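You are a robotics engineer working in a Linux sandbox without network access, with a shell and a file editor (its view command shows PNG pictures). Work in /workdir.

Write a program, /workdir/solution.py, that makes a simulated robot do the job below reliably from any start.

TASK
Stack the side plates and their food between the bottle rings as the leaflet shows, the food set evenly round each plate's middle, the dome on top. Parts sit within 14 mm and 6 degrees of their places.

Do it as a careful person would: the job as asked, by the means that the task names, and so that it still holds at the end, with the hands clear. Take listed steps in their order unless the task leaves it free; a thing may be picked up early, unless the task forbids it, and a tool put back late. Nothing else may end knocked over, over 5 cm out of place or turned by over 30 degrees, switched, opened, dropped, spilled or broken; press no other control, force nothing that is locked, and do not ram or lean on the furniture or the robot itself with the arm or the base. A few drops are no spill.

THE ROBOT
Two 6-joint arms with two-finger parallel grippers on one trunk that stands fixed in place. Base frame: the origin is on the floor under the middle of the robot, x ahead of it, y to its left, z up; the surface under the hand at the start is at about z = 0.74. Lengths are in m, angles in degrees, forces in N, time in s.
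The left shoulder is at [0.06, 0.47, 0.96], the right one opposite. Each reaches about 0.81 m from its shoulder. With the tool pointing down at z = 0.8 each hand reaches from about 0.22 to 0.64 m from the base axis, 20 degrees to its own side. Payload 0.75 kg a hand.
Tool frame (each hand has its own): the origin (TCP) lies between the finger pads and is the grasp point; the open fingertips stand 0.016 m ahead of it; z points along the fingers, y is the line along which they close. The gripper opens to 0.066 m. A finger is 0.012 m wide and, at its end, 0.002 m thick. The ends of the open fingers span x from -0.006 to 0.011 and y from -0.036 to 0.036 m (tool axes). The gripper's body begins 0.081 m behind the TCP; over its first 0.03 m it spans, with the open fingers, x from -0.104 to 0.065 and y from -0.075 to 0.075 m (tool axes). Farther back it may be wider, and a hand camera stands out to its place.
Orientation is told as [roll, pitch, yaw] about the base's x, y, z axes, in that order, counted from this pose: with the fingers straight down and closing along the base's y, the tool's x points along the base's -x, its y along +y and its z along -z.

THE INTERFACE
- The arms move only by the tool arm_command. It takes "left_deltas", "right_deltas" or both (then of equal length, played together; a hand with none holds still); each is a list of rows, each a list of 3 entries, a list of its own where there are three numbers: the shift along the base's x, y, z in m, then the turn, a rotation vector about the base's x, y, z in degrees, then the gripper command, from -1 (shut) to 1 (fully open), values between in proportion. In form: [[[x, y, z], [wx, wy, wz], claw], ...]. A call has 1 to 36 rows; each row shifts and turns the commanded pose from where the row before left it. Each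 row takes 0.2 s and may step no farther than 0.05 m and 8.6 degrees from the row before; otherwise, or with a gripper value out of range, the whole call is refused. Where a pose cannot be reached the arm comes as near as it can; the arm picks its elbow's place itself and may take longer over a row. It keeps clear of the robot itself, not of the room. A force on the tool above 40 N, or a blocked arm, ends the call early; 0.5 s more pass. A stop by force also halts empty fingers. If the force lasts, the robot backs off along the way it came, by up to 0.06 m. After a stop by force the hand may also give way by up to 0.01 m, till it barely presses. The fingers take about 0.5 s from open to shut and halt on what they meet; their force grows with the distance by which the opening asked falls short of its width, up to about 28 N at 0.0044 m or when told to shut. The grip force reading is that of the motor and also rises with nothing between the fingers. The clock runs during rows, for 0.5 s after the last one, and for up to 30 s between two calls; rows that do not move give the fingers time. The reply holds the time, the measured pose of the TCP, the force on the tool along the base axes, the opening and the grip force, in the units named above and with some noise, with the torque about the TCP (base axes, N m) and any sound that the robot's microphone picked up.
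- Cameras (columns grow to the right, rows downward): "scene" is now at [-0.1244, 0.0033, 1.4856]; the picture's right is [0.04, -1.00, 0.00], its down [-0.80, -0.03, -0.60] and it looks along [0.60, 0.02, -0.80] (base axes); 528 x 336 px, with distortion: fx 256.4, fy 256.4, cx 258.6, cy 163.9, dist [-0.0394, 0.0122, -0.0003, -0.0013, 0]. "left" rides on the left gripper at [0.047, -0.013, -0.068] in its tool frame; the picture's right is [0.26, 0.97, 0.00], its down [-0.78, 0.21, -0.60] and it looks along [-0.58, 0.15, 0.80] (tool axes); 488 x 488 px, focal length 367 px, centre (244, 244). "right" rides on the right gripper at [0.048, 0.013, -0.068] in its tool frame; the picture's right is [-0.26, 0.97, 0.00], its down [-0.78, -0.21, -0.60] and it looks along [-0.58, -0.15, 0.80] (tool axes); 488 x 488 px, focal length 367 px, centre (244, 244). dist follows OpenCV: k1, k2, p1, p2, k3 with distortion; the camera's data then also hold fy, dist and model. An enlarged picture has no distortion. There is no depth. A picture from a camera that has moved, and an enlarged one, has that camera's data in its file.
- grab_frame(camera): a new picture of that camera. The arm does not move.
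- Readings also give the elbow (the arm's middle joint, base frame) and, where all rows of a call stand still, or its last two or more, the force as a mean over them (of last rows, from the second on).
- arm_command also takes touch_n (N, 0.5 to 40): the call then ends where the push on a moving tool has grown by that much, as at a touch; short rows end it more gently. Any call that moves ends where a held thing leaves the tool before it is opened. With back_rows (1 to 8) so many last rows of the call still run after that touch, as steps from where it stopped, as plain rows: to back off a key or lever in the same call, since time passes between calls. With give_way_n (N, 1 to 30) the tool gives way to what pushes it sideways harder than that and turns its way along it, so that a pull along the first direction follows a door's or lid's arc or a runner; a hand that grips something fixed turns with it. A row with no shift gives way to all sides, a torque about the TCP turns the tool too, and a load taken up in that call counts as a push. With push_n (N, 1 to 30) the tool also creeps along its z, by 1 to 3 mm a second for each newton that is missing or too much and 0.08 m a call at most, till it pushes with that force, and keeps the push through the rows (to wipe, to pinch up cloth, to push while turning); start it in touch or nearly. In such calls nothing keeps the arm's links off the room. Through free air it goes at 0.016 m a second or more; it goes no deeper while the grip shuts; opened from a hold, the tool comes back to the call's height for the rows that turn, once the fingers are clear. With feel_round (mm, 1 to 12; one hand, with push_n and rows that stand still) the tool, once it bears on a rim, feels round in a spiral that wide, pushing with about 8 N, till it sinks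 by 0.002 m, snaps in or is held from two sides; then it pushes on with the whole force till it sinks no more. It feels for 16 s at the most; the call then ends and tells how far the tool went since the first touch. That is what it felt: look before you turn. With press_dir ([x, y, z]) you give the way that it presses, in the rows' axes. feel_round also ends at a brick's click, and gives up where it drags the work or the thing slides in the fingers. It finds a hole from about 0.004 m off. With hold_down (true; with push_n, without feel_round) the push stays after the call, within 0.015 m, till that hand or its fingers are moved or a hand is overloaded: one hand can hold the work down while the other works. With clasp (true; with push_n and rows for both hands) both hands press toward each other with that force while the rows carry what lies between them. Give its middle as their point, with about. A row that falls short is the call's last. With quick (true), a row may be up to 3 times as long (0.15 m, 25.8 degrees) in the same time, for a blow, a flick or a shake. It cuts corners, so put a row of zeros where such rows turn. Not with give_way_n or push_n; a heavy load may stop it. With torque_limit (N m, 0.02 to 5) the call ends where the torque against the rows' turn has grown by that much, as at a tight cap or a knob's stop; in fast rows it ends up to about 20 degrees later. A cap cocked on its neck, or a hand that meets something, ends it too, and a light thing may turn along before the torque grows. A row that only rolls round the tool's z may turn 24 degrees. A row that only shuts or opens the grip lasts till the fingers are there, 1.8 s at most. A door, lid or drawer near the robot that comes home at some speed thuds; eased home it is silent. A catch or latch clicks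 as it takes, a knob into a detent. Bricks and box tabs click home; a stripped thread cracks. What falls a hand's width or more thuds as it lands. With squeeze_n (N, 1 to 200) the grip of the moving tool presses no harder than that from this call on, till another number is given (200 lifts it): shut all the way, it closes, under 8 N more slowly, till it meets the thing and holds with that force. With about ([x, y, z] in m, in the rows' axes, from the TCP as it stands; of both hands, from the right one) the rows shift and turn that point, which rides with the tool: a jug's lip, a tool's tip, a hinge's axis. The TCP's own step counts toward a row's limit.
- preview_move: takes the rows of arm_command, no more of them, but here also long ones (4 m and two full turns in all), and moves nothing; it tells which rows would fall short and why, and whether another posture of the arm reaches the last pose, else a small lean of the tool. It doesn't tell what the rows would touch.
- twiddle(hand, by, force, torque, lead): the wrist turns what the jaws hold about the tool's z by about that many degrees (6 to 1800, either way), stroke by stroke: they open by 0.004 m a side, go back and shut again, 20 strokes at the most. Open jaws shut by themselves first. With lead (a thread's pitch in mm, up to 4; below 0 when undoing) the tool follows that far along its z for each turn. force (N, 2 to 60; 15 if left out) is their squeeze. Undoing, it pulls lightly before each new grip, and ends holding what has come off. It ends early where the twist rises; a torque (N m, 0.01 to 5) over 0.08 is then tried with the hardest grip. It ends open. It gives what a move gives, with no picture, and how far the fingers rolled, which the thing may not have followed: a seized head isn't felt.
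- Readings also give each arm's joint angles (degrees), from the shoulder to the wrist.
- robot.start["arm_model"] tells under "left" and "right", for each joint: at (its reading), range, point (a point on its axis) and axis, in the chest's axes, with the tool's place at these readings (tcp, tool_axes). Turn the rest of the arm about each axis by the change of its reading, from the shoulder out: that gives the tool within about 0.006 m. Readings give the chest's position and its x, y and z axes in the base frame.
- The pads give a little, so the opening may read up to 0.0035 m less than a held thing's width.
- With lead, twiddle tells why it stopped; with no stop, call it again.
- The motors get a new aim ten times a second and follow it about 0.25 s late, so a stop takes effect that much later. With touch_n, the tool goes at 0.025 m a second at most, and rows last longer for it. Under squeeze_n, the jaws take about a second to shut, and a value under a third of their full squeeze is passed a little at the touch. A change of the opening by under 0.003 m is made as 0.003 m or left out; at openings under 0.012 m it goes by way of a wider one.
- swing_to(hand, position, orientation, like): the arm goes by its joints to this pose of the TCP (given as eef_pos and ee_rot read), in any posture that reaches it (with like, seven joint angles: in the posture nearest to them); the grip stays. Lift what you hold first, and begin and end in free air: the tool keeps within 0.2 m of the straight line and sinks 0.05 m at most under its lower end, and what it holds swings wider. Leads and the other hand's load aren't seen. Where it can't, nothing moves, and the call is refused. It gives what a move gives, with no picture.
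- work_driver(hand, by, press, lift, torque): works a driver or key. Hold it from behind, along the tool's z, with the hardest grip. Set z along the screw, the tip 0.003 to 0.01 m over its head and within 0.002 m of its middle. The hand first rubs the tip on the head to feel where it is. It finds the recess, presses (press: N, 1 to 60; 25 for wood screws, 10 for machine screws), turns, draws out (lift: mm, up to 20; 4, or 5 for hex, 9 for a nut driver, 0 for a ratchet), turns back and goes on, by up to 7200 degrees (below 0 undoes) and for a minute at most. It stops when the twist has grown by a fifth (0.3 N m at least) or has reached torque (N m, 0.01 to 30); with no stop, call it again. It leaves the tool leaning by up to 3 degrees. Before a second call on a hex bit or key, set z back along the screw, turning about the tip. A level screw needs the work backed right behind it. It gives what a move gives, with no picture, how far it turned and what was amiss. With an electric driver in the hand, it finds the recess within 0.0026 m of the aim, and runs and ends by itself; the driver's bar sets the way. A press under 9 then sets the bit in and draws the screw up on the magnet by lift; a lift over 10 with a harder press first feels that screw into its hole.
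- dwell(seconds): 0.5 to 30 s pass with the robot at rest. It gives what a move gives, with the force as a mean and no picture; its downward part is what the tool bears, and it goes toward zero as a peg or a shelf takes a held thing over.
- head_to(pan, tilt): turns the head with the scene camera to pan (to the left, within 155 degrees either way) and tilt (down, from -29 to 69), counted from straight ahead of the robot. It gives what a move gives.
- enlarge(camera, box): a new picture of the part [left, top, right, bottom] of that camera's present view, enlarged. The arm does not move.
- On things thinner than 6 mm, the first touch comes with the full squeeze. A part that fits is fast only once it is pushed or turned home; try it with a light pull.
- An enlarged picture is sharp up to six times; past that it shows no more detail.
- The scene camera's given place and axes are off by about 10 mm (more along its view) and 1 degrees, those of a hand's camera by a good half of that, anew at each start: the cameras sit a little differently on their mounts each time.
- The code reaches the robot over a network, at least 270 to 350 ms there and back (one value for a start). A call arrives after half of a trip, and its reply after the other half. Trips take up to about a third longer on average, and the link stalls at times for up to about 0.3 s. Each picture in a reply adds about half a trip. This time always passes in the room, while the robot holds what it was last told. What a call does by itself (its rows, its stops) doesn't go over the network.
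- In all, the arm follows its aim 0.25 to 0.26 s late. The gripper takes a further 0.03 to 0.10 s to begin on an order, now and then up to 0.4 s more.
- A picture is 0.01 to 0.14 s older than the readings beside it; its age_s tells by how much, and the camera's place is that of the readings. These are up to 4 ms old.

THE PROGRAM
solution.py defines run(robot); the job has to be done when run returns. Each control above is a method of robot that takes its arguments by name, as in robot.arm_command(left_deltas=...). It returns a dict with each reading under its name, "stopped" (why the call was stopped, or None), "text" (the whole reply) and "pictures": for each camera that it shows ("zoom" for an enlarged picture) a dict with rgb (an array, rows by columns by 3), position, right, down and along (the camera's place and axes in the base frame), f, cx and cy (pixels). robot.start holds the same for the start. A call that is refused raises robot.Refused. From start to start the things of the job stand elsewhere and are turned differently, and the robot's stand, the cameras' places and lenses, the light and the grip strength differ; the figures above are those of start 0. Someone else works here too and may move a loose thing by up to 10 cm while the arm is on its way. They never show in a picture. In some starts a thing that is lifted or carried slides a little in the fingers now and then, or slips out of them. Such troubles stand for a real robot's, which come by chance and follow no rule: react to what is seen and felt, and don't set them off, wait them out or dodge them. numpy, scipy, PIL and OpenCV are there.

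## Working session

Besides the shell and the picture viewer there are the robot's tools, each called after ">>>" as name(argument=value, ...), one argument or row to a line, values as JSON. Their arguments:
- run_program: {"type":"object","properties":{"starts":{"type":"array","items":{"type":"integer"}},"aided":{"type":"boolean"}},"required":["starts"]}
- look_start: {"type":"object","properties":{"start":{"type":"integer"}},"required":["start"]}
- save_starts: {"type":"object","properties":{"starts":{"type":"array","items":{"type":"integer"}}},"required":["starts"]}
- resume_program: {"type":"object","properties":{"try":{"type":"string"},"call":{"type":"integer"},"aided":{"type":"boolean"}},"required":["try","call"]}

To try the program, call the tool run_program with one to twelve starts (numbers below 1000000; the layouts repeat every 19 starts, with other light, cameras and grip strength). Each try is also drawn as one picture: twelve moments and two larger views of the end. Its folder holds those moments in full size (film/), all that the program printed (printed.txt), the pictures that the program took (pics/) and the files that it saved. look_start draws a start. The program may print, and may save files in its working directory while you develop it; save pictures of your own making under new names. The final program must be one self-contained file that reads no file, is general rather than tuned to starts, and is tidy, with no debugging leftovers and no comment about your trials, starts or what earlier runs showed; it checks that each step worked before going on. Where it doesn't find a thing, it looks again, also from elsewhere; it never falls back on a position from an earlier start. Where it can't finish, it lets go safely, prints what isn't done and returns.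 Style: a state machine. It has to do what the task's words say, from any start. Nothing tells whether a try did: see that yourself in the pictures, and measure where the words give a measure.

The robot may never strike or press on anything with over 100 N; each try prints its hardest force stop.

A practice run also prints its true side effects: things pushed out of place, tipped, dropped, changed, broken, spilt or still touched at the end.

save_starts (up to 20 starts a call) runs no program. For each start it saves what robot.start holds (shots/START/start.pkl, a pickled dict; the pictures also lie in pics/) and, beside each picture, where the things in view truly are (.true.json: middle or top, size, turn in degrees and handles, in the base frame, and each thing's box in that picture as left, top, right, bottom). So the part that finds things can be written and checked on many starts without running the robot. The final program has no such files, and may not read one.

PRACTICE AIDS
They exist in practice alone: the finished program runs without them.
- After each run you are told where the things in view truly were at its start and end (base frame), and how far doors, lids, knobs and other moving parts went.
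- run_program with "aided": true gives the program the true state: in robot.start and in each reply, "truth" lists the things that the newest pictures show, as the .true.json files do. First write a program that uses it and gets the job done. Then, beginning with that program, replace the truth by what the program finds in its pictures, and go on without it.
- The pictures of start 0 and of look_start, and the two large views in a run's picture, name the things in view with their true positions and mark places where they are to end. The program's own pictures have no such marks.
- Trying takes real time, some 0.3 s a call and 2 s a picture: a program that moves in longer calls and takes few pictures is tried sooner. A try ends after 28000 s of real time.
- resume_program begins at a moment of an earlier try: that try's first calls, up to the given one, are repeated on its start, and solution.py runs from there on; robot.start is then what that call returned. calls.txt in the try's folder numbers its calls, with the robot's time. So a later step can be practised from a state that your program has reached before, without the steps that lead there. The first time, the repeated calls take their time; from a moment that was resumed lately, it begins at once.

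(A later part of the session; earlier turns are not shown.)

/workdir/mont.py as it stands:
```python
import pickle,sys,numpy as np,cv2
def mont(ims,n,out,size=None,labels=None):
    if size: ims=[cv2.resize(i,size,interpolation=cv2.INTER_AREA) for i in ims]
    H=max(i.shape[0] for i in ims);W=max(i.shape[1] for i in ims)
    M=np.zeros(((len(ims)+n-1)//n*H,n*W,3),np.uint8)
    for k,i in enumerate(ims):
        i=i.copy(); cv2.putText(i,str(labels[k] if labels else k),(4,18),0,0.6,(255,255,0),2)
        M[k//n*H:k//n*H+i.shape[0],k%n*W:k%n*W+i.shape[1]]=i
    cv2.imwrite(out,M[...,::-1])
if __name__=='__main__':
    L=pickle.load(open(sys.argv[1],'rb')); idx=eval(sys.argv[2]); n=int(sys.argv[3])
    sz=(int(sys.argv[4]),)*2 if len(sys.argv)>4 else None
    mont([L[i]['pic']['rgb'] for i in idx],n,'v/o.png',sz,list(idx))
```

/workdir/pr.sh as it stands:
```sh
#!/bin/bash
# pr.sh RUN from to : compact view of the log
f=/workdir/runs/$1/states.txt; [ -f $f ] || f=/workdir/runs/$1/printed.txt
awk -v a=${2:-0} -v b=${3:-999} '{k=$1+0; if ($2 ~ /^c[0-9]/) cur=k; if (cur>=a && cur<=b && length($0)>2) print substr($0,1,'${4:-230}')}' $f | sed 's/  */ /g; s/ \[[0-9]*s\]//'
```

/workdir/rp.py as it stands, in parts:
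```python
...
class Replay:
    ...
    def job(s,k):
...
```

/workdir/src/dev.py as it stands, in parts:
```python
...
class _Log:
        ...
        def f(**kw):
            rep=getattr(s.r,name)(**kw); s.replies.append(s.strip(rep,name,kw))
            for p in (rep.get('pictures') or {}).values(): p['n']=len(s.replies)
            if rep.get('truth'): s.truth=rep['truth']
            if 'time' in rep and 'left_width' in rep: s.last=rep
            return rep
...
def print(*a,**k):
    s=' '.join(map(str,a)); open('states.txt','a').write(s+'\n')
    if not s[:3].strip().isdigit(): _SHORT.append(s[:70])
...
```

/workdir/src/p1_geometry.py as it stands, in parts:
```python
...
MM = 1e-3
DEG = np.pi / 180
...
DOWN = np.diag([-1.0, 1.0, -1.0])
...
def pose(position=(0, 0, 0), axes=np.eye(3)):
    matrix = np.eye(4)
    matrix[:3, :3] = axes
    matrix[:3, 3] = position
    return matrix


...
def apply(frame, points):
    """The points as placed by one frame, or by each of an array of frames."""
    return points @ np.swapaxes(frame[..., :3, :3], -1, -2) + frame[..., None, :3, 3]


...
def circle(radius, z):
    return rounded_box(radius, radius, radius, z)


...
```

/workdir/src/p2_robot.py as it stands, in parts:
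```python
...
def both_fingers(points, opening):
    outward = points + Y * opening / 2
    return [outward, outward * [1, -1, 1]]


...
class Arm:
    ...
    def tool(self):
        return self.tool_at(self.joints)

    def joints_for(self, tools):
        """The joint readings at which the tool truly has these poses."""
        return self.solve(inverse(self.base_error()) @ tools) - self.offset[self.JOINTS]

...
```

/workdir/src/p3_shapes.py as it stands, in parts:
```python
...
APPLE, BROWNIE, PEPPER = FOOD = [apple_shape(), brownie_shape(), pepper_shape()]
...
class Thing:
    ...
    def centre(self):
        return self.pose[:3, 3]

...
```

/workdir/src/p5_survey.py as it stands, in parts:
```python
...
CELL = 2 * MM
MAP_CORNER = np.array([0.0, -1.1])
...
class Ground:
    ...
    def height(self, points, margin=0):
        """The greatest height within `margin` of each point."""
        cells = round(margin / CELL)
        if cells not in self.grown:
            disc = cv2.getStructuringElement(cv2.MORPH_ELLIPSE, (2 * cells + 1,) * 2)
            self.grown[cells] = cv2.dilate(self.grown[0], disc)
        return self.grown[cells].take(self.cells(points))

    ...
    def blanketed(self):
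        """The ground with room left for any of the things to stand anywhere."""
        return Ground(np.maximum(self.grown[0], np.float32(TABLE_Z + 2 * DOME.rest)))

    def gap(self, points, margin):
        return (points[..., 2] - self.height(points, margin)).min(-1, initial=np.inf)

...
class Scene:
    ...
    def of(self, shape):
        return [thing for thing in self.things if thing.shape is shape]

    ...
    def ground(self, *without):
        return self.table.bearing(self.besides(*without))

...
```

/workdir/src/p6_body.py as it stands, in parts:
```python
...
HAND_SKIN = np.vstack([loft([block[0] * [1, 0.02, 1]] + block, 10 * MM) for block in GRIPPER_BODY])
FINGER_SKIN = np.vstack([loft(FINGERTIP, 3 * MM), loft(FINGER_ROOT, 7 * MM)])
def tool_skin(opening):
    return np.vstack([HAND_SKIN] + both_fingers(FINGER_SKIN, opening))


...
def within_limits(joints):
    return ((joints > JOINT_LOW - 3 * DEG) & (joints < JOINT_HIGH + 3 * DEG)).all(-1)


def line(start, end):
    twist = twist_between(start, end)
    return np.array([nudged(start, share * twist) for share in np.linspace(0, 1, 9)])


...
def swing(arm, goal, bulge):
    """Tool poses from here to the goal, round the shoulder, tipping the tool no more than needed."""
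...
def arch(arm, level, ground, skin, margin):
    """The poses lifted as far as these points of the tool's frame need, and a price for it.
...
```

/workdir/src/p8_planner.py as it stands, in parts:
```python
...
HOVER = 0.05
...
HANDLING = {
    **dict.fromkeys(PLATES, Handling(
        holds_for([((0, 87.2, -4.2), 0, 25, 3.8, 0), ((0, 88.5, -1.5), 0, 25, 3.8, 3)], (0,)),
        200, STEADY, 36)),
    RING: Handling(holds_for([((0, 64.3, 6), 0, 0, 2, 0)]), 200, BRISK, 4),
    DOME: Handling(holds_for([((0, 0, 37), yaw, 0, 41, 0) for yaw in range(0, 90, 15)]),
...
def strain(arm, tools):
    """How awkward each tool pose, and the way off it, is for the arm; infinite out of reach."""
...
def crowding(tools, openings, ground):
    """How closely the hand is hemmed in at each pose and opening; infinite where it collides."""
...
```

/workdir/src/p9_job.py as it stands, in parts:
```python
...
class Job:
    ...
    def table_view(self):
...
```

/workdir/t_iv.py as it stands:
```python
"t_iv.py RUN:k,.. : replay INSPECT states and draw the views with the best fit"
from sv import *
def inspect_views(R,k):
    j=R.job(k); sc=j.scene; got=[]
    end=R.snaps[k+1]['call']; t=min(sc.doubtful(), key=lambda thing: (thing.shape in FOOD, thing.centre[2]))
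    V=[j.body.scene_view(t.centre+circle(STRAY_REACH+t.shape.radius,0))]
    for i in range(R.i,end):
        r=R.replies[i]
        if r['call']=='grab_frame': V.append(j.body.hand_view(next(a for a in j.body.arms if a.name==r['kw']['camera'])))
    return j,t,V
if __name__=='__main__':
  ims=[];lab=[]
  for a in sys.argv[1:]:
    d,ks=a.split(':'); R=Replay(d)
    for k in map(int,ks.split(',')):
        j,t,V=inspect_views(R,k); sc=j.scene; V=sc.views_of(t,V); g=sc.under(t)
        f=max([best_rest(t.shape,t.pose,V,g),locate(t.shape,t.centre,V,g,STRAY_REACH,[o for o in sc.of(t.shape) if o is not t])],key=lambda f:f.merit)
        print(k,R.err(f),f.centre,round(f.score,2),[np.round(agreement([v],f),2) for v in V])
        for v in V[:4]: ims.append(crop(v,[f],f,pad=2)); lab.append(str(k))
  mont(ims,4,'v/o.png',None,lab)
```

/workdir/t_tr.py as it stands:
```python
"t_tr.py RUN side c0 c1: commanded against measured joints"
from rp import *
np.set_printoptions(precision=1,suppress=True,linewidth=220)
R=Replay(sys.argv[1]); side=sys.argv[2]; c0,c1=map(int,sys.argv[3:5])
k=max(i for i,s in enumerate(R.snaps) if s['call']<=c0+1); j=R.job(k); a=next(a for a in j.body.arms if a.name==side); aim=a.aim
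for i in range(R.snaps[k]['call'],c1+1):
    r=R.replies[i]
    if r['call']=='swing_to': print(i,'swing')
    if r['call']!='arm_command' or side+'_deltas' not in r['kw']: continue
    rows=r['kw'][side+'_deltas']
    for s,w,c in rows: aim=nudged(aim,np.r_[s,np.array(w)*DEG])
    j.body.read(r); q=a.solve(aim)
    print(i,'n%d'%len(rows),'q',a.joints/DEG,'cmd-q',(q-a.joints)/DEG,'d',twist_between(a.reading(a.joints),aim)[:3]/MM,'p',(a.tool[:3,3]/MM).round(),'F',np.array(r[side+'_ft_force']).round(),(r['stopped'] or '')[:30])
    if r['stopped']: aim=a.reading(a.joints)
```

>>> run_program(
  starts=[76,77,78,79,80,81,82,83,84,85],
  aided=true,
)

```text
start 76: the program ran to its end; ended at 609 s after 282 calls; force stops 0; side effects: none; picture: runs/020_start76/film.png
truly, at the start (base frame, m): navy side plate middle [0.574, -0.143, 0.75], turned -88.0 degrees; pale blue side plate middle [0.58, 0.109, 0.75], turned -91.0 degrees; patterned side plate middle [0.69, -0.382, 0.75], turned -89.0 degrees; bottle ring middle [0.46, 0.328, 0.77], turned -84.0 degrees; bottle ring middle [0.372, 0.134, 0.77], turned -93.0 degrees; bottle dome middle [0.448, -0.439, 0.792], turned 107.0 degrees; apple piece middle [0.407, -0.063, 0.764], turned -93.0 degrees; apple piece middle [0.351, -0.065, 0.764], turned -93.0 degrees; apple piece middle [0.412, -0.147, 0.764], turned -88.0 degrees; brownie middle [0.299, -0.131, 0.758], turned 86.0 degrees; brownie middle [0.433, -0.293, 0.76], turned -157.0 degrees; mini pepper middle [0.354, -0.215, 0.761], turned 6.0 degrees; mini pepper middle [0.311, -0.295, 0.752], turned 112.0 degrees; snack board middle [0.381, -0.154, 0.745], turned -88.0 degrees
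truly, at the end (base frame, m): navy side plate middle [0.524, -0.623, 0.75], turned 45.0 degrees; pale blue side plate middle [0.58, 0.109, 0.75], turned -91.0 degrees; patterned side plate middle [0.69, -0.382, 0.75], turned -89.0 degrees; bottle ring middle [0.46, 0.328, 0.77], turned -84.0 degrees; bottle ring middle [0.364, 0.067, 0.77], turned -120.0 degrees; bottle dome middle [0.448, -0.439, 0.792], turned 107.0 degrees; apple piece middle [0.497, -0.638, 0.76], turned -60.0 degrees; apple piece middle [0.524, -0.592, 0.76], turned -179.0 degrees; apple piece middle [0.551, -0.638, 0.76], turned 61.0 degrees; brownie middle [0.299, -0.131, 0.758], turned 86.0 degrees; brownie middle [0.433, -0.294, 0.76], turned -157.0 degrees; mini pepper middle [0.354, -0.215, 0.761], turned 6.0 degrees; mini pepper middle [0.311, -0.295, 0.752], turned 112.0 degrees; snack board middle [0.381, -0.154, 0.745], turned -88.0 degrees; stacking leaflet middle [0.849, 0.149, 0.873], turned -90.0 degrees
survey: the left hand has no clear path | survey: the left hand has no clear path | survey: the left hand has no clear path | survey: the left hand has no clear path | survey: the left hand has no clear path | survey: the left hand has no clear path | Not done (the left hand has no clear path). Still to be stacked: bottl | finish: the left hand has no clear path | moves 6 mishaps 27 calls 283 sim 607.8 real 551

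start 77: the program ran to its end; ended at 1931 s after 837 calls; force stops 0; side effects: none; picture: runs/020_start77/film.png
truly, at the start (base frame, m): navy side plate middle [0.608, -0.136, 0.75], turned -98.0 degrees; pale blue side plate middle [0.603, 0.184, 0.75], turned 95.0 degrees; patterned side plate middle [0.593, -0.416, 0.75], turned -97.0 degrees; bottle ring middle [0.392, 0.276, 0.77], turned -88.0 degrees; bottle ring middle [0.383, 0.106, 0.77], turned 93.0 degrees; bottle dome middle [0.388, -0.404, 0.792], turned -79.0 degrees; apple piece middle [0.419, -0.042, 0.764], turned -102.0 degrees; apple piece middle [0.363, -0.036, 0.764], turned -102.0 degrees; apple piece middle [0.411, -0.126, 0.764], turned -97.0 degrees; brownie middle [0.303, -0.105, 0.758], turned -105.0 degrees; brownie middle [0.402, -0.216, 0.763], turned -91.0 degrees; mini pepper middle [0.344, -0.184, 0.761], turned -3.0 degrees; mini pepper middle [0.339, -0.232, 0.761], turned 0.0 degrees; snack board middle [0.38, -0.128, 0.745], turned -96.0 degrees
truly, at the end (base frame, m): navy side plate middle [0.451, -0.608, 0.75], turned 38.0 degrees; pale blue side plate middle [0.452, -0.61, 0.816], turned -40.0 degrees; patterned side plate middle [0.593, -0.416, 0.75], turned -97.0 degrees; bottle ring middle [0.513, -0.532, 0.822], turned 124.0 degrees; bottle ring middle [0.451, -0.609, 0.776], turned 0.0 degrees; bottle dome middle [0.388, -0.404, 0.792], turned -79.0 degrees; apple piece middle [0.424, -0.624, 0.76], turned -59.0 degrees; apple piece middle [0.452, -0.58, 0.76], turned -179.0 degrees; brownie middle [0.427, -0.611, 0.825], turned -90.0 degrees; brownie middle [0.475, -0.611, 0.825], turned -90.0 degrees; mini pepper middle [0.344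, -0.184, 0.761], turned -3.0 degrees; mini pepper middle [0.339, -0.232, 0.761], turned 0.0 degrees
carry: INJECTED drop at [ 56. -36.  85.] | approach: the navy plate is not where it was seen | approach: the navy plate is not where it was seen | approach: there is no sure grasp on the navy plate | carry: stopped in row 30 (right hand): the held thing left the tool; t | carry: INJECTED drop at [ 44. -56.  95.] | approach: there is no sure grasp on the bottle ring | Not done (not found: bottle ring). Still to be stacked: bottle ring, p | moves 18 mishaps 8 calls 838 sim 1916.3 real 1525

start 78: the program ran to its end; ended at 1498 s after 752 calls; force stops 0; side effects: none; picture: runs/020_start78/film.png
truly, at the start (base frame, m): navy side plate middle [0.579, -0.071, 0.75], turned -4.0 degrees; pale blue side plate middle [0.585, 0.209, 0.75], turned -84.0 degrees; patterned side plate middle [0.572, -0.363, 0.75], turned -94.0 degrees; bottle ring middle [0.379, 0.325, 0.77], turned -117.0 degrees; bottle ring middle [0.384, 0.119, 0.77], turned -98.0 degrees; bottle dome middle [0.383, -0.383, 0.792], turned -94.0 degrees; apple piece middle [0.412, -0.015, 0.764], turned -95.0 degrees; apple piece middle [0.356, -0.015, 0.764], turned -95.0 degrees; apple piece middle [0.414, -0.1, 0.764], turned -90.0 degrees; brownie middle [0.353, -0.1, 0.763], turned -90.0 degrees; brownie middle [0.374, -0.229, 0.763], turned 173.0 degrees; mini pepper middle [0.309, -0.213, 0.754], turned -90.0 degrees; mini pepper middle [0.295, -0.057, 0.751], turned -91.0 degrees; snack board middle [0.383, -0.105, 0.745], turned -90.0 degrees
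truly, at the end (base frame, m): navy side plate middle [0.475, -0.566, 0.75], turned 108.0 degrees; pale blue side plate middle [0.477, -0.571, 0.816], turned -175.0 degrees; patterned side plate middle [0.479, -0.57, 0.882], turned -141.0 degrees; bottle ring middle [0.482, -0.57, 0.842], turned 93.0 degrees; bottle ring middle [0.478, -0.569, 0.776], turned 90.0 degrees; bottle dome middle [0.383, -0.383, 0.792], turned -94.0 degrees; apple piece middle [0.453, -0.584, 0.76], turned -60.0 degrees; apple piece middle [0.478, -0.537, 0.76], turned -180.0 degrees; brownie middle [0.453, -0.571, 0.825], turned -90.0 degrees; mini pepper middle [0.309, -0.213, 0.753], turned -90.0 degrees; mini pepper middle [0.502, -0.573, 0.889], turned -90.0 degrees
carry: INJECTED drop at [ 55. -34.  84.] | approach: the navy plate is not where it was seen | approach: the navy plate is not where it was seen | carry: INJECTED drop at [44. 28. 85.] | carry: INJECTED drop at [ 45. -46.  96.] | Not done (no hand can bring the pepper to its place). Still to be stac | moves 19 mishaps 5 calls 753 sim 1495.8 real 1213

start 79: the program ran to its end; ended at 1673 s after 877 calls; force stops 0; side effects: none; picture: runs/020_start79/film.png
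truly, at the start (base frame, m): navy side plate middle [0.578, -0.093, 0.75], turned -94.0 degrees; pale blue side plate middle [0.579, 0.137, 0.75], turned -88.0 degrees; patterned side plate middle [0.597, -0.341, 0.75], turned -117.0 degrees; bottle ring middle [0.422, 0.319, 0.77], turned -90.0 degrees; bottle ring middle [0.386, 0.111, 0.77], turned -90.0 degrees; bottle dome middle [0.378, -0.422, 0.792], turned -96.0 degrees; apple piece middle [0.412, -0.065, 0.764], turned -95.0 degrees; apple piece middle [0.356, -0.065, 0.764], turned -95.0 degrees; apple piece middle [0.414, -0.15, 0.764], turned -90.0 degrees; brownie middle [0.353, -0.15, 0.763], turned -90.0 degrees; brownie middle [0.429, -0.264, 0.763], turned -71.0 degrees; mini pepper middle [0.297, -0.166, 0.751], turned 91.0 degrees; mini pepper middle [0.331, -0.276, 0.761], turned -73.0 degrees; snack board middle [0.383, -0.155, 0.745], turned -90.0 degrees
truly, at the end (base frame, m): navy side plate middle [0.529, -0.593, 0.75], turned 166.0 degrees; pale blue side plate middle [0.529, -0.595, 0.816], turned 175.0 degrees; patterned side plate middle [0.53, -0.596, 0.882], turned -163.0 degrees; bottle ring middle [0.535, -0.597, 0.842], turned -178.0 degrees; bottle ring middle [0.525, -0.594, 0.776], turned -89.0 degrees; bottle dome middle [0.534, -0.595, 0.93], turned -90.0 degrees; apple piece middle [0.505, -0.608, 0.76], turned -59.0 degrees; apple piece middle [0.534, -0.563, 0.76], turned -180.0 degrees; brownie middle [0.507, -0.593, 0.825], turned 90.0 degrees; mini pepper middle [0.511, -0.597, 0.889], turned 90.0 degrees; mini pepper middle [0.555, -0.597, 0.889], turned -90.0 degrees
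carry: INJECTED drop at [43.  8. 82.] | carry: INJECTED drop at [ 40. -21.  87.] | carry: INJECTED drop at [43. 21. 85.] | carry: INJECTED drop at [ 52. -48.  95.] | carry: INJECTED drop at [ 37. -30.  84.] | carry: INJECTED drop at [ 33. -46.  95.] | The stack is complete. | moves 21 mishaps 6 calls 878 sim 1671.0 real 1400

start 80: the program ran to its end; ended at 1596 s after 849 calls; force stops 0; side effects: none; picture: runs/020_start80/film.png
truly, at the start (base frame, m): navy side plate middle [0.591, 0.034, 0.75], turned -71.0 degrees; pale blue side plate middle [0.592, 0.299, 0.75], turned -77.0 degrees; patterned side plate middle [0.589, -0.245, 0.75], turned 77.0 degrees; bottle ring middle [0.384, 0.44, 0.77], turned -87.0 degrees; bottle ring middle [0.378, 0.214, 0.77], turned -89.0 degrees; bottle dome middle [0.379, -0.262, 0.792], turned -85.0 degrees; apple piece middle [0.412, 0.085, 0.764], turned -95.0 degrees; apple piece middle [0.356, 0.085, 0.764], turned -95.0 degrees; apple piece middle [0.414, 0.0, 0.764], turned -90.0 degrees; brownie middle [0.307, 0.008, 0.759], turned 91.0 degrees; brownie middle [0.415, -0.09, 0.763], turned -85.0 degrees; mini pepper middle [0.354, -0.065, 0.761], turned 4.0 degrees; mini pepper middle [0.354, -0.113, 0.761], turned 7.0 degrees; snack board middle [0.383, -0.005, 0.745], turned -90.0 degrees
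truly, at the end (base frame, m): navy side plate middle [0.472, -0.456, 0.75], turned 136.0 degrees; pale blue side plate middle [0.467, -0.46, 0.816], turned 156.0 degrees; patterned side plate middle [0.472, -0.457, 0.882], turned 45.0 degrees; bottle ring middle [0.471, -0.454, 0.776], turned -90.0 degrees; bottle ring middle [0.469, -0.457, 0.842], turned -90.0 degrees; bottle dome middle [0.473, -0.458, 0.93], turned -90.0 degrees; apple piece middle [0.447, -0.472, 0.76], turned -61.0 degrees; apple piece middle [0.471, -0.425, 0.76], turned -179.0 degrees; brownie middle [0.444, -0.458, 0.825], turned 90.0 degrees; mini pepper middle [0.454, -0.458, 0.889], turned 89.0 degrees; mini pepper middle [0.493, -0.457, 0.889], turned -91.0 degrees
carry: INJECTED drop at [57. 32. 82.] | carry: INJECTED drop at [ 47. -42.  92.] | carry: INJECTED drop at [ 55. -23.  96.] | carry: INJECTED drop at [ 39. -28. 103.] | The stack is complete. | moves 22 mishaps 4 calls 850 sim 1593.7 real 1353

start 81: the program ran to its end; ended at 2516 s after 1123 calls; force stops 0; side effects: none; picture: runs/020_start81/film.png
truly, at the start (base frame, m): navy side plate middle [0.533, 0.007, 0.75], turned -85.0 degrees; pale blue side plate middle [0.556, 0.315, 0.75], turned -84.0 degrees; patterned side plate middle [0.58, -0.26, 0.75], turned -86.0 degrees; bottle ring middle [0.342, 0.386, 0.77], turned -93.0 degrees; bottle ring middle [0.328, 0.217, 0.77], turned -92.0 degrees; bottle dome middle [0.357, -0.218, 0.792], turned -97.0 degrees; apple piece middle [0.351, 0.094, 0.764], turned -96.0 degrees; apple piece middle [0.295, 0.095, 0.764], turned -96.0 degrees; apple piece middle [0.353, 0.01, 0.764], turned -91.0 degrees; brownie middle [0.291, 0.01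, 0.763], turned -91.0 degrees; brownie middle [0.366, -0.078, 0.763], turned -64.0 degrees; mini pepper middle [0.292, -0.055, 0.761], turned 3.0 degrees; mini pepper middle [0.292, -0.103, 0.761], turned 6.0 degrees; snack board middle [0.321, 0.005, 0.745], turned -90.0 degrees
truly, at the end (base frame, m): navy side plate middle [0.445, -0.451, 0.75], turned 89.0 degrees; pale blue side plate middle [0.445, -0.449, 0.816], turned 126.0 degrees; patterned side plate middle [0.574, -0.085, 0.75], turned -33.0 degrees; bottle ring middle [0.643, -0.542, 0.77], turned -31.0 degrees; bottle ring middle [0.447, -0.452, 0.776], turned -2.0 degrees; bottle dome middle [0.357, -0.218, 0.792], turned -97.0 degrees; apple piece middle [0.419, -0.466, 0.76], turned -60.0 degrees; apple piece middle [0.443, -0.422, 0.76], turned 178.0 degrees; brownie middle [0.442, -0.338, 0.764], turned 88.0 degrees; brownie middle [0.461, -0.181, 0.753], turned 90.0 degrees; mini pepper middle [0.422, -0.116, 0.751], turned -90.0 degrees; mini pepper middle [0.496, -0.343, 0.751], turned -67.0 degrees
carry: INJECTED drop at [ 48. -12.  84.] | carry: INJECTED drop at [ 44. -36.  89.] | carry: INJECTED drop at [44.  7. 83.] | carry: INJECTED drop at [ 45. -33.  96.] | carry: INJECTED drop at [ 50. -35.  97.] | carry: INJECTED drop at [ 47. -32.  92.] | Not done (not found: brownie). Still to be stacked: brownie, bottle ri | moves 23 mishaps 6 calls 1124 sim 2508.4 real 2088

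start 82: the program ran to its end; ended at 1993 s after 993 calls; force stops 0; side effects: none; picture: runs/020_start82/film.png
truly, at the start (base frame, m): navy side plate middle [0.589, -0.14, 0.75], turned 158.0 degrees; pale blue side plate middle [0.596, 0.132, 0.75], turned -85.0 degrees; patterned side plate middle [0.614, -0.435, 0.75], turned -20.0 degrees; bottle ring middle [0.394, 0.25, 0.77], turned -83.0 degrees; bottle ring middle [0.387, 0.076, 0.77], turned -83.0 degrees; bottle dome middle [0.389, -0.394, 0.792], turned -74.0 degrees; apple piece middle [0.394, -0.053, 0.764], turned -92.0 degrees; apple piece middle [0.338, -0.057, 0.764], turned -92.0 degrees; apple piece middle [0.402, -0.138, 0.764], turned -87.0 degrees; brownie middle [0.34, -0.142, 0.763], turned -87.0 degrees; brownie middle [0.418, -0.265, 0.763], turned -106.0 degrees; mini pepper middle [0.346, -0.207, 0.761], turned 7.0 degrees; mini pepper middle [0.349, -0.255, 0.761], turned 10.0 degrees; snack board middle [0.37, -0.145, 0.745], turned -86.0 degrees
truly, at the end (base frame, m): navy side plate middle [0.446, -0.602, 0.75], turned 49.0 degrees; pale blue side plate middle [0.446, -0.603, 0.816], turned 142.0 degrees; patterned side plate middle [0.446, -0.602, 0.882], turned -47.0 degrees; bottle ring middle [0.446, -0.602, 0.842], turned 92.0 degrees; bottle ring middle [0.447, -0.599, 0.776], turned -179.0 degrees; bottle dome middle [0.448, -0.602, 0.93], turned -89.0 degrees; apple piece middle [0.423, -0.618, 0.76], turned -59.0 degrees; apple piece middle [0.447, -0.572, 0.76], turned 180.0 degrees; brownie middle [0.421, -0.602, 0.825], turned -90.0 degrees; mini pepper middle [0.467, -0.604, 0.889], turned -90.0 degrees; mini pepper middle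 [0.427, -0.602, 0.889], turned 90.0 degrees
carry: INJECTED drop at [38. 16. 85.] | approach: the bottle ring is not where it was seen | carry: INJECTED drop at [ 50. -47.  99.] | carry: INJECTED drop at [ 56. -40.  95.] | The stack is complete. | moves 25 mishaps 4 calls 994 sim 1991.0 real 1627

start 83: the program ran to its end; ended at 2234 s after 1010 calls; force stops 0; side effects: none; picture: runs/020_start83/film.png
truly, at the start (base frame, m): navy side plate middle [0.604, -0.098, 0.75], turned -92.0 degrees; pale blue side plate middle [0.588, 0.146, 0.75], turned -107.0 degrees; patterned side plate middle [0.686, -0.362, 0.75], turned -98.0 degrees; bottle ring middle [0.37, 0.277, 0.77], turned -93.0 degrees; bottle ring middle [0.385, 0.104, 0.77], turned -94.0 degrees; bottle dome middle [0.422, -0.398, 0.792], turned -97.0 degrees; apple piece middle [0.43, -0.047, 0.764], turned -98.0 degrees; apple piece middle [0.374, -0.045, 0.764], turned -98.0 degrees; apple piece middle [0.428, -0.132, 0.764], turned -93.0 degrees; brownie middle [0.324, -0.108, 0.76], turned 175.0 degrees; brownie middle [0.437, -0.247, 0.763], turned 160.0 degrees; mini pepper middle [0.365, -0.194, 0.761], turned 1.0 degrees; mini pepper middle [0.342, -0.251, 0.761], turned 161.0 degrees; snack board middle [0.397, -0.136, 0.745], turned -92.0 degrees
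truly, at the end (base frame, m): navy side plate middle [0.521, -0.602, 0.75], turned -148.0 degrees; pale blue side plate middle [0.519, -0.6, 0.816], turned 78.0 degrees; patterned side plate middle [0.629, -0.55, 0.813], turned -123.0 degrees; bottle ring middle [0.507, -0.6, 0.842], turned 93.0 degrees; bottle ring middle [0.52, -0.598, 0.776], turned 180.0 degrees; bottle dome middle [0.417, -0.399, 0.792], turned -95.0 degrees; apple piece middle [0.496, -0.615, 0.76], turned -60.0 degrees; apple piece middle [0.522, -0.571, 0.76], turned -179.0 degrees; brownie middle [0.495, -0.598, 0.825], turned 90.0 degrees; brownie middle [0.544, -0.599, 0.825], turned 90.0 degrees; mini pepper middle [0.365, -0.194, 0.761], turned 1.0 degrees; mini pepper middle [0.342, -0.251, 0.761], turned 161.0 degrees
carry: stopped in row 20 (right hand): the held thing left the tool; t | carry: INJECTED drop at [ 53. -26.  87.] | carry: INJECTED drop at [ 54. -45.  87.] | carry: INJECTED drop at [53. 24. 83.] | lift: stopped in row 7 (right hand): the held thing left the tool; the | carry: INJECTED drop at [ 51. -39.  90.] | carry: INJECTED drop at [ 54. -47.  96.] | Not done (not found: patterned plate). Still to be stacked: patterned  | moves 21 mishaps 8 calls 1011 sim 2232.2 real 1749

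start 84: the program ran to its end; ended at 1327 s after 695 calls; force stops 0; side effects: none; picture: runs/020_start84/film.png
truly, at the start (base frame, m): navy side plate middle [0.591, -0.129, 0.75], turned -94.0 degrees; pale blue side plate middle [0.585, 0.11, 0.75], turned -72.0 degrees; patterned side plate middle [0.605, -0.494, 0.75], turned -15.0 degrees; bottle ring middle [0.495, 0.329, 0.77], turned -75.0 degrees; bottle ring middle [0.368, 0.099, 0.77], turned -91.0 degrees; bottle dome middle [0.39, -0.438, 0.792], turned -86.0 degrees; apple piece middle [0.412, -0.065, 0.764], turned -95.0 degrees; apple piece middle [0.356, -0.065, 0.764], turned -95.0 degrees; apple piece middle [0.477, -0.323, 0.754], turned -87.0 degrees; brownie middle [0.404, -0.145, 0.763], turned -176.0 degrees; brownie middle [0.584, -0.275, 0.753], turned -71.0 degrees; mini pepper middle [0.354, -0.215, 0.761], turned 4.0 degrees; mini pepper middle [0.339, -0.272, 0.761], turned -34.0 degrees; snack board middle [0.383, -0.155, 0.745], turned -90.0 degrees
truly, at the end (base frame, m): navy side plate middle [0.438, -0.63, 0.75], turned -3.0 degrees; pale blue side plate middle [0.437, -0.63, 0.816], turned -168.0 degrees; patterned side plate middle [0.436, -0.629, 0.882], turned -57.0 degrees; bottle ring middle [0.437, -0.628, 0.842], turned -180.0 degrees; bottle ring middle [0.441, -0.628, 0.776], turned 90.0 degrees; bottle dome middle [0.439, -0.632, 0.93], turned -90.0 degrees; apple piece middle [0.412, -0.644, 0.76], turned -60.0 degrees; apple piece middle [0.437, -0.599, 0.76], turned 180.0 degrees; brownie middle [0.413, -0.629, 0.825], turned -90.0 degrees; mini pepper middle [0.416, -0.632, 0.889], turned 91.0 degrees; mini pepper middle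 [0.457, -0.631, 0.889], turned -91.0 degrees
carry: INJECTED drop at [ 51. -52.  84.] | The stack is complete. | moves 17 mishaps 1 calls 696 sim 1324.9 real 1103

start 85: the program ran to its end; ended at 2611 s after 1252 calls; force stops 0; side effects: none; picture: runs/020_start85/film.png
truly, at the start (base frame, m): navy side plate middle [0.577, 0.021, 0.75], turned -86.0 degrees; pale blue side plate middle [0.574, 0.312, 0.75], turned -91.0 degrees; patterned side plate middle [0.615, -0.252, 0.75], turned -143.0 degrees; bottle ring middle [0.376, 0.407, 0.77], turned -81.0 degrees; bottle ring middle [0.382, 0.233, 0.77], turned -103.0 degrees; bottle dome middle [0.387, -0.268, 0.792], turned -78.0 degrees; apple piece middle [0.424, 0.088, 0.764], turned -100.0 degrees; apple piece middle [0.368, 0.092, 0.764], turned -100.0 degrees; apple piece middle [0.419, 0.003, 0.764], turned -95.0 degrees; brownie middle [0.338, 0.013, 0.763], turned -27.0 degrees; brownie middle [0.443, -0.143, 0.76], turned -77.0 degrees; mini pepper middle [0.354, -0.057, 0.761], turned -1.0 degrees; mini pepper middle [0.351, -0.105, 0.761], turned 2.0 degrees; snack board middle [0.388, 0.001, 0.745], turned -94.0 degrees; stacking leaflet middle [0.81, 0.362, 0.873], turned -88.0 degrees
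truly, at the end (base frame, m): navy side plate middle [0.491, -0.46, 0.75], turned 112.0 degrees; pale blue side plate middle [0.49, -0.459, 0.816], turned 117.0 degrees; patterned side plate middle [0.489, -0.46, 0.882], turned -174.0 degrees; bottle ring middle [0.489, -0.458, 0.776], turned 0.0 degrees; bottle ring middle [0.488, -0.458, 0.842], turned -91.0 degrees; bottle dome middle [0.491, -0.461, 0.93], turned 90.0 degrees; apple piece middle [0.465, -0.474, 0.76], turned -60.0 degrees; apple piece middle [0.492, -0.429, 0.76], turned -180.0 degrees; brownie middle [0.466, -0.458, 0.825], turned -90.0 degrees; mini pepper middle [0.515, -0.461, 0.889], turned -89.0 degrees; mini pepper middle [0.469, -0.461, 0.889], turned 89.0 degrees
carry: INJECTED drop at [ 48. -12.  86.] | carry: INJECTED drop at [ 54. -33.  91.] | carry: INJECTED drop at [ 51. -32.  96.] | carry: INJECTED drop at [ 38. -12.  89.] | lift: stopped in row 5 (right hand): the held thing left the tool; the | carry: INJECTED drop at [ 56. -25.  91.] | approach: there is no sure grasp on the pepper | The stack is complete. | moves 29 mishaps 8 calls 1253 sim 2608.9 real 2195
```

```bash
cd /workdir; ./pr.sh 020_start76 30 48 170; python3 t_tr.py 020_start76 left 215 250; ./pr.sh 020_start78 128 160 200
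```

```text
 30 c186 grip appl(-1 0 -1 y0 t0/0) open 27.0 F[-3. -2. 4.]
 31 c194 lift appl(-1 -1 -1 y-1 t1/1) open 27.0 F[ 0. 1. -6.]
 32 c197 carry appl(-3 -4 0 y-1 t0/0) open 27.0 F[ 3. -0. 3.]
 33 c202 set_down appl(-3 -4 1 y-1 t0/0) open 40.0 goal-err appl(-3 -4 -1 y-1 t0/0) F[ 2. -0. -6.]
 34 c210 check appl(-2 -3 -0 y-0 t0/0) open 65.9 s0.87 goal-err appl(-3 -4 -1 y-1 t0/0)
 35 c213 survey n=14
 36 c218 decide right apple piece cost 0.9 w28/44 to [ 49.4 -64.1 75.9] tilt 0>0
 37 c218 approach appl(-1 0 -1 y-1 t0/0) open 65.9 s0.71
 38 c226 grip appl(-0 0 -1 y-0 t0/0) open 26.6 F[-0. -1. 4.]
 39 c232 lift appl(-2 -1 -2 y-1 t1/0) open 26.6 F[ 3. 2. -6.]
 40 c235 carry appl(-4 -1 -1 y-0 t1/1) open 26.6 F[-4. 1. 3.]
 41 c239 set_down appl(-5 -2 -1 y0 t0/0) open 35.5 goal-err appl(-3 -3 -1 y0 t0/0) F[ 1. 0. -6.]
 42 c244 check appl(-3 -1 0 y-1 t0/0) open 65.9 s0.86 goal-err appl(-3 -3 -1 y0 t0/0)
 43 c247 survey n=14
 44 c252 decide left bottle ring cost 3.5 w2/18 to [36.1 6.9 77. ] tilt 0>0
 45 c252 approach bott(-2 1 0 y-1 t0/0) open 65.9 s0.92
 46 c260 grip bott(-3 -0 0 y-1 t0/0) open 1.9 F[ 0. -1. 6.]
 47 c266 lift bott(-2 1 -0 y0 t0/0) open 1.9 F[ 0. -1. -6.]
 48 c269 carry bott(-1 1 -0 y0 t0/0) open 1.9 F[-8. 8. 1.]
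128 c608 check bott(3 -2 0 y1 t0/0) open 66.0 s0.90 goal-err bott(3 -3 0 y1 t0/0)
129 c611 survey n=14
130 c616 decide right patterned plate cost 1.7 w4/20 to [ 47.9 -57. 88.2] tilt 0>0
131 c616 approach patt(4 -1 0 y0 t0/0) open 66.0 s0.78
132 c627 grip patt(2 0 0 y0 t0/0) open 5.1 F[-10. -5. 5.]
133 c631 lift patt(4 4 -5 y0 t4/2) open 5.1 F[ 10. 6. -10.]
134 c634 carry patt(155 265 -116 y0 t4/0) open 0.0 F[-1. -2. -5.]
carry: INJECTED drop at [ 45. -46. 96.]
135 c638 recover patt(1 9 1 y0 t1/0) open 17.0
136 c640 survey n=14 ?patt(1 9 1 y0 t1/0)
137 c646 decide
138 c646 inspect patt(1 9 1 y0 t1/0) -> patt(4 -3 1 y0 t0/0) s0.75
139 c656 survey n=14
140 c660 decide right patterned plate cost 1.6 w4/20 to [ 47.9 -57. 88.2] tilt 0>0
141 c660 approach patt(5 -4 -0 y0 t0/0) open 66.0 s0.72
142 c668 grip patt(5 -4 -0 y0 t0/0) open 7.7 F[6. 1. 4.]
143 c673 lift patt(3 -0 3 y0 t1/1) open 4.9 F[ -1. -0. -10.]
144 c676 carry patt(3 0 3 y0 t0/0) open 4.9 F[10. 2. -2.]
145 c680 set_down patt(2 0 1 y0 t0/0) open 19.9 goal-err patt(0 -0 0 y0 t0/0) F[-1. -1. -6.]
146 c685 check patt(5 -4 0 y0 t0/0) open 66.0 s0.72 goal-err patt(0 -0 0 y0 t0/0)
147 c688 survey n=14 ?bott(-2 -1 0 y-3 t0/0)
148 c693 decide
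149 c693 inspect bott(-2 -1 0 y-3 t0/0) -> bott(-2 -1 0 y-3 t0/0) s0.90
150 c702 survey n=14
151 c706 decide right pepper cost 3.4 w27/37 to [ 50.5 -57.4 88.9] tilt 0>0
152 c706 approach pepp(1 -1 -0 y-1 t0/5) open 66.0 s0.79
153 c714 grip pepp(-0 -1 -0 y0 t0/4) open 26.9 F[-1. -4. 3.]
154 c718 lift pepp(0 1 -0 y1 t1/4) open 26.9 F[ 3. 4. -6.]
155 c721 carry pepp(2 0 0 y0 t1/5) open 26.9 F[-12. 2. -2.]
156 c725 set_down pepp(3 -0 -2 y0 t0/5) open 38.9 goal-err pepp(3 -1 -0 y0 t0/5) F[-1. 0. -6.]
157 c731 check pepp(3 -2 0 y-0 t0/5) open 66.0 s0.79 goal-err pepp(3 -1 -0 y0 t0/5)
158 c734 survey n=14
159 c739 decide
160 c739 inspect pepp(2 -2 -2 y0 t0/48) -> pepp(1 -1 -2 y0 t0/48) s0.86
```

```bash
cd /workdir && ./pr.sh 020_start76 49 53 170; ./pr.sh 020_start78 160 170 200; cat > t_a.py <<'EOF'
from rp import *
R=Replay('020_start76'); j=R.job(51); a=j.body.arms[0]; print(R.snaps[51]['state'],a.tool.round(3),a.joints/DEG,a.opening)
g=j.ground().blanketed(); rest=pose([0.29, 0.36 * a.side, 1.16], DOWN); skin=tool_skin(a.opening)
for margin in (.05,.024,.012,.004):
  for bulge in (0,-.06,.06,-.13):
    tools,price=arch(a,swing(a,rest,bulge),g,skin,margin); path=np.vstack([line(a.tool, tools[0]), tools, line(tools[-1], rest)]); q=a.joints_for(path)
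    print(margin,bulge,round(price,3),within_limits(q[9:]).all(),np.abs(np.diff(q,axis=0)).max()/DEG,(tools[:,2,3]-swing(a,rest,bulge)[:,2,3]).max().round(3), np.nanmin(q,0).__truediv__(DEG).round(),np.nanmax(q,0).__truediv__(DEG).round())
EOF
python3 t_a.py; python3 sv.py 020_start78:152 >/dev/null; python3 t_iv.py 020_start78:160
```

```text
 49 c272 set_down bott(-2 2 0 y0 t0/0) open 13.7 goal-err bott(-3 2 0 y0 t0/0) F[ 0. 1. -5.]
 50 c279 check bott(-2 1 -0 y0 t0/0) open 65.5 s0.93 goal-err bott(-3 2 0 y0 t0/0)
 51 c282 survey n=14
survey: the left hand has no clear path
 52 c282 recover
 53 c282 survey n=14
survey: the left hand has no clear path
160 c739 inspect pepp(2 -2 -2 y0 t0/48) -> pepp(1 -1 -2 y0 t0/48) s0.86
161 c748 survey n=14
162 c752 decide
Not done (no hand can bring the pepper to its place). Still to be stacked: pepper, dome.
163 c752 finish
moves 19 mishaps 5 calls 753 sim 1495.8 real 1213
survey [[-0.867  0.498  0.012  0.394]
 [ 0.498  0.867 -0.002  0.123]
 [-0.011  0.004 -1.     0.842]
 [ 0.     0.     0.     1.   ]] [-45.9988  32.8932  84.5747  -0.2837  61.5551 -14.9716] 0.0655
0.05 0 inf False nan 0.3 [-46. -18.  20.  -1.  62. -24.] [-26.  33.  89.   0. 166. -14.]
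0.05 -0.06 inf False nan 0.3 [-46. -18.  20.  -1.  62. -24.] [-26.  33.  89.   0. 166. -14.]
0.05 0.06 inf False nan 0.3 [-46. -18.  20.  -1.  62. -24.] [-26.  33.  89.   0. 166. -14.]
0.05 -0.13 inf False nan 0.3 [-46. -18.  20.  -1.  62. -24.] [-26.  33.  89.   0. 166. -14.]
0.024 0 inf False nan 0.3 [-46. -18.  20.  -1.  62. -24.] [-26.  33.  89.   0. 166. -14.]
0.024 -0.06 inf False nan 0.3 [-46. -18.  20.  -1.  62. -24.] [-26.  33.  89.   0. 166. -14.]
0.024 0.06 inf False nan 0.3 [-46. -18.  20.  -1.  62. -24.] [-26.  33.  89.   0. 166. -14.]
0.024 -0.13 inf False nan 0.3 [-46. -18.  20.  -1.  62. -24.] [-26.  33.  89.   0. 166. -14.]
0.012 0 inf False nan 0.3 [-46. -18.  20.  -1.  62. -24.] [-26.  33.  89.   0. 166. -14.]
0.012 -0.06 inf False nan 0.3 [-46. -18.  20.  -1.  62. -24.] [-26.  33.  89.   0. 166. -14.]
0.012 0.06 inf False nan 0.3 [-46. -18.  20.  -1.  62. -24.] [-26.  33.  89.   0. 166. -14.]
0.012 -0.13 inf False nan 0.3 [-46. -18.  20.  -1.  62. -24.] [-26.  33.  89.   0. 166. -14.]
0.004 0 inf False nan 0.3 [-46. -18.  20.  -1.  62. -24.] [-26.  33.  89.   0. 166. -14.]
0.004 -0.06 inf False nan 0.3 [-46. -18.  20.  -1.  62. -24.] [-26.  33.  89.   0. 166. -14.]
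0.004 0.06 inf False nan 0.3 [-46. -18.  20.  -1.  62. -24.] [-26.  33.  89.   0. 166. -14.]
0.004 -0.13 inf False nan 0.3 [-46. -18.  20.  -1.  62. -24.] [-26.  33.  89.   0. 166. -14.]
160 [ 1.3 -1.4 -1.5  0.2  0.  48. ] [ 0.3103 -0.2144  0.7515] 0.82 [array([0.86, 1.  ]), array([0.86, 1.  ]), array([0.65, 0.66]), array([0.77, 0.83])]
```

View /workdir/v/o.png

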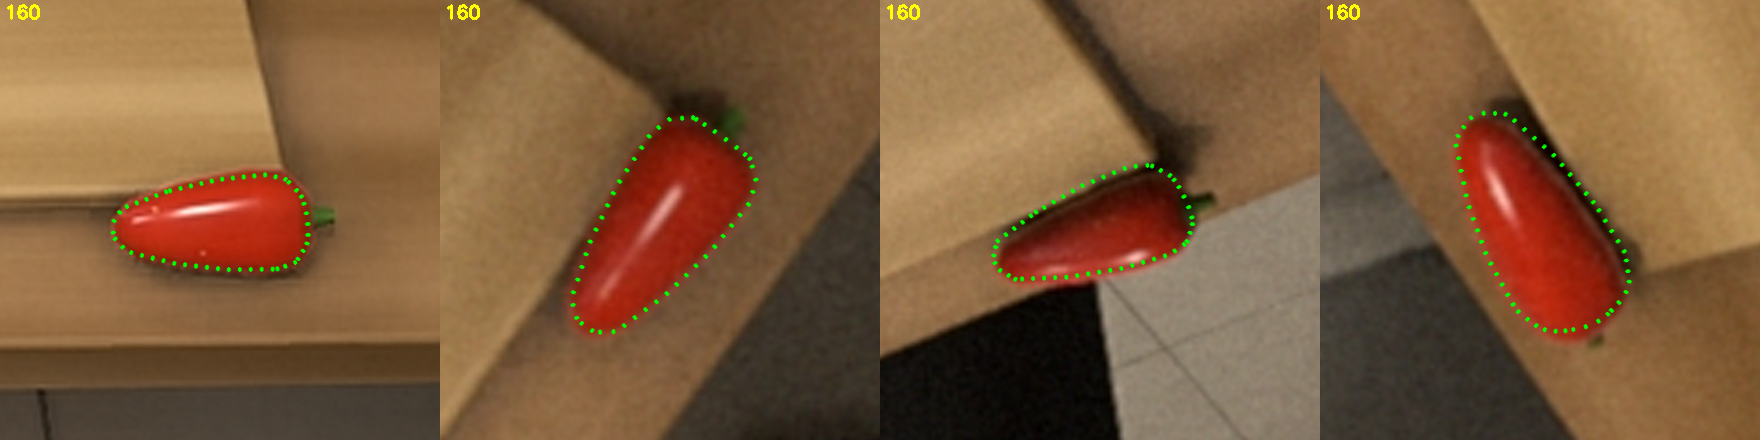

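```bash
cd /workdir && cat >> lib.py <<'EOF'
def map_pic(g,paths=()):
    im=cv2.cvtColor(((g.grown[0]-.70)*700).clip(0,255).astype(np.uint8),cv2.COLOR_GRAY2RGB)
    for P in paths:
        for p in P: cv2.circle(im,tuple(((p[:2]-MAP_CORNER)/CELL).astype(int)[::-1].tolist()),1,(255,0,0),-1)
    return np.ascontiguousarray(im[:450,100:1000][::-1,::-1])
EOF
cat > t_a.py <<'EOF'
from rp import *
R=Replay('020_start76'); j=R.job(51); a=j.body.arms[0]
g=j.ground(); rest=pose([0.29, 0.36 * a.side, 1.16], DOWN); skin=tool_skin(a.opening)
L=swing(a,rest,0); print((g.blanketed().height(apply(L,skin),.004).max(1)).round(2))
R0=Replay('020_start76'); j0=R0.job(1); v=j0.table_view()
mont([map_pic(g,[L[:,:3,3]]),cv2.resize(v.rgb,None,fx=.54,fy=.54)],1,'v/o.png')
R=Replay('020_start78'); j=R.job(162); t=[t for t in j.scene.of(PEPPER) if t.centre[2]<.8][0]; g=j.scene.ground(t); H=HANDLING[PEPPER]
for a in j.body.arms:
  for fr,c in zip(t.pose@H.alike,H.alike_costs):
    T=fr@H.tools; s=strain(a,T); cr=crowding(T,H.widths+.006,g); f=np.array([g.gap(apply(x,np.vstack(both_fingers(FINGER_SKIN,.033))),0) for x in T]); h=g.gap(apply(T,np.vstack([HAND_SKIN, HAND_SKIN[::3] - HOVER * Z])),.012)
    print(a.name,(fr[2,1]).round(2),np.isfinite(s).sum(),np.isfinite(cr).sum(),np.isfinite(s+cr).sum(),'finger gap',(f[::14]/MM).round(1),'hand ok',(h>.005).sum())
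EOF
python3 t_a.py
```

```text
[0.84 0.84 0.84 0.84 0.84 0.84 0.84 0.84 0.84 0.84 0.84 0.84 0.84 0.84 0.84 0.84 0.84 0.84 0.84 0.84 0.84 0.84 0.84 0.84 0.84 0.84 0.84 0.84 0.84 0.84 0.84 0.84 2.   2.   2.   2.   2.
 2.   2.   2.   2.  ]
left 0.0 0 0 0 finger gap [-5.3 -1.3] hand ok 23
left 0.26 0 0 0 finger gap [-0.8  3.1] hand ok 0
left -0.26 0 0 0 finger gap [-10.   -6.1] hand ok 22
left 0.5 0 0 0 finger gap [-3.9 -0.4] hand ok 0
left -0.5 0 0 0 finger gap [-13.9 -10.4] hand ok 18
right 0.0 28 0 0 finger gap [-5.3 -1.3] hand ok 23
right 0.26 16 0 0 finger gap [-0.8  3.1] hand ok 0
right -0.26 28 0 0 finger gap [-10.   -6.1] hand ok 22
right 0.5 27 0 0 finger gap [-3.9 -0.4] hand ok 0
right -0.5 28 0 0 finger gap [-13.9 -10.4] hand ok 18
```

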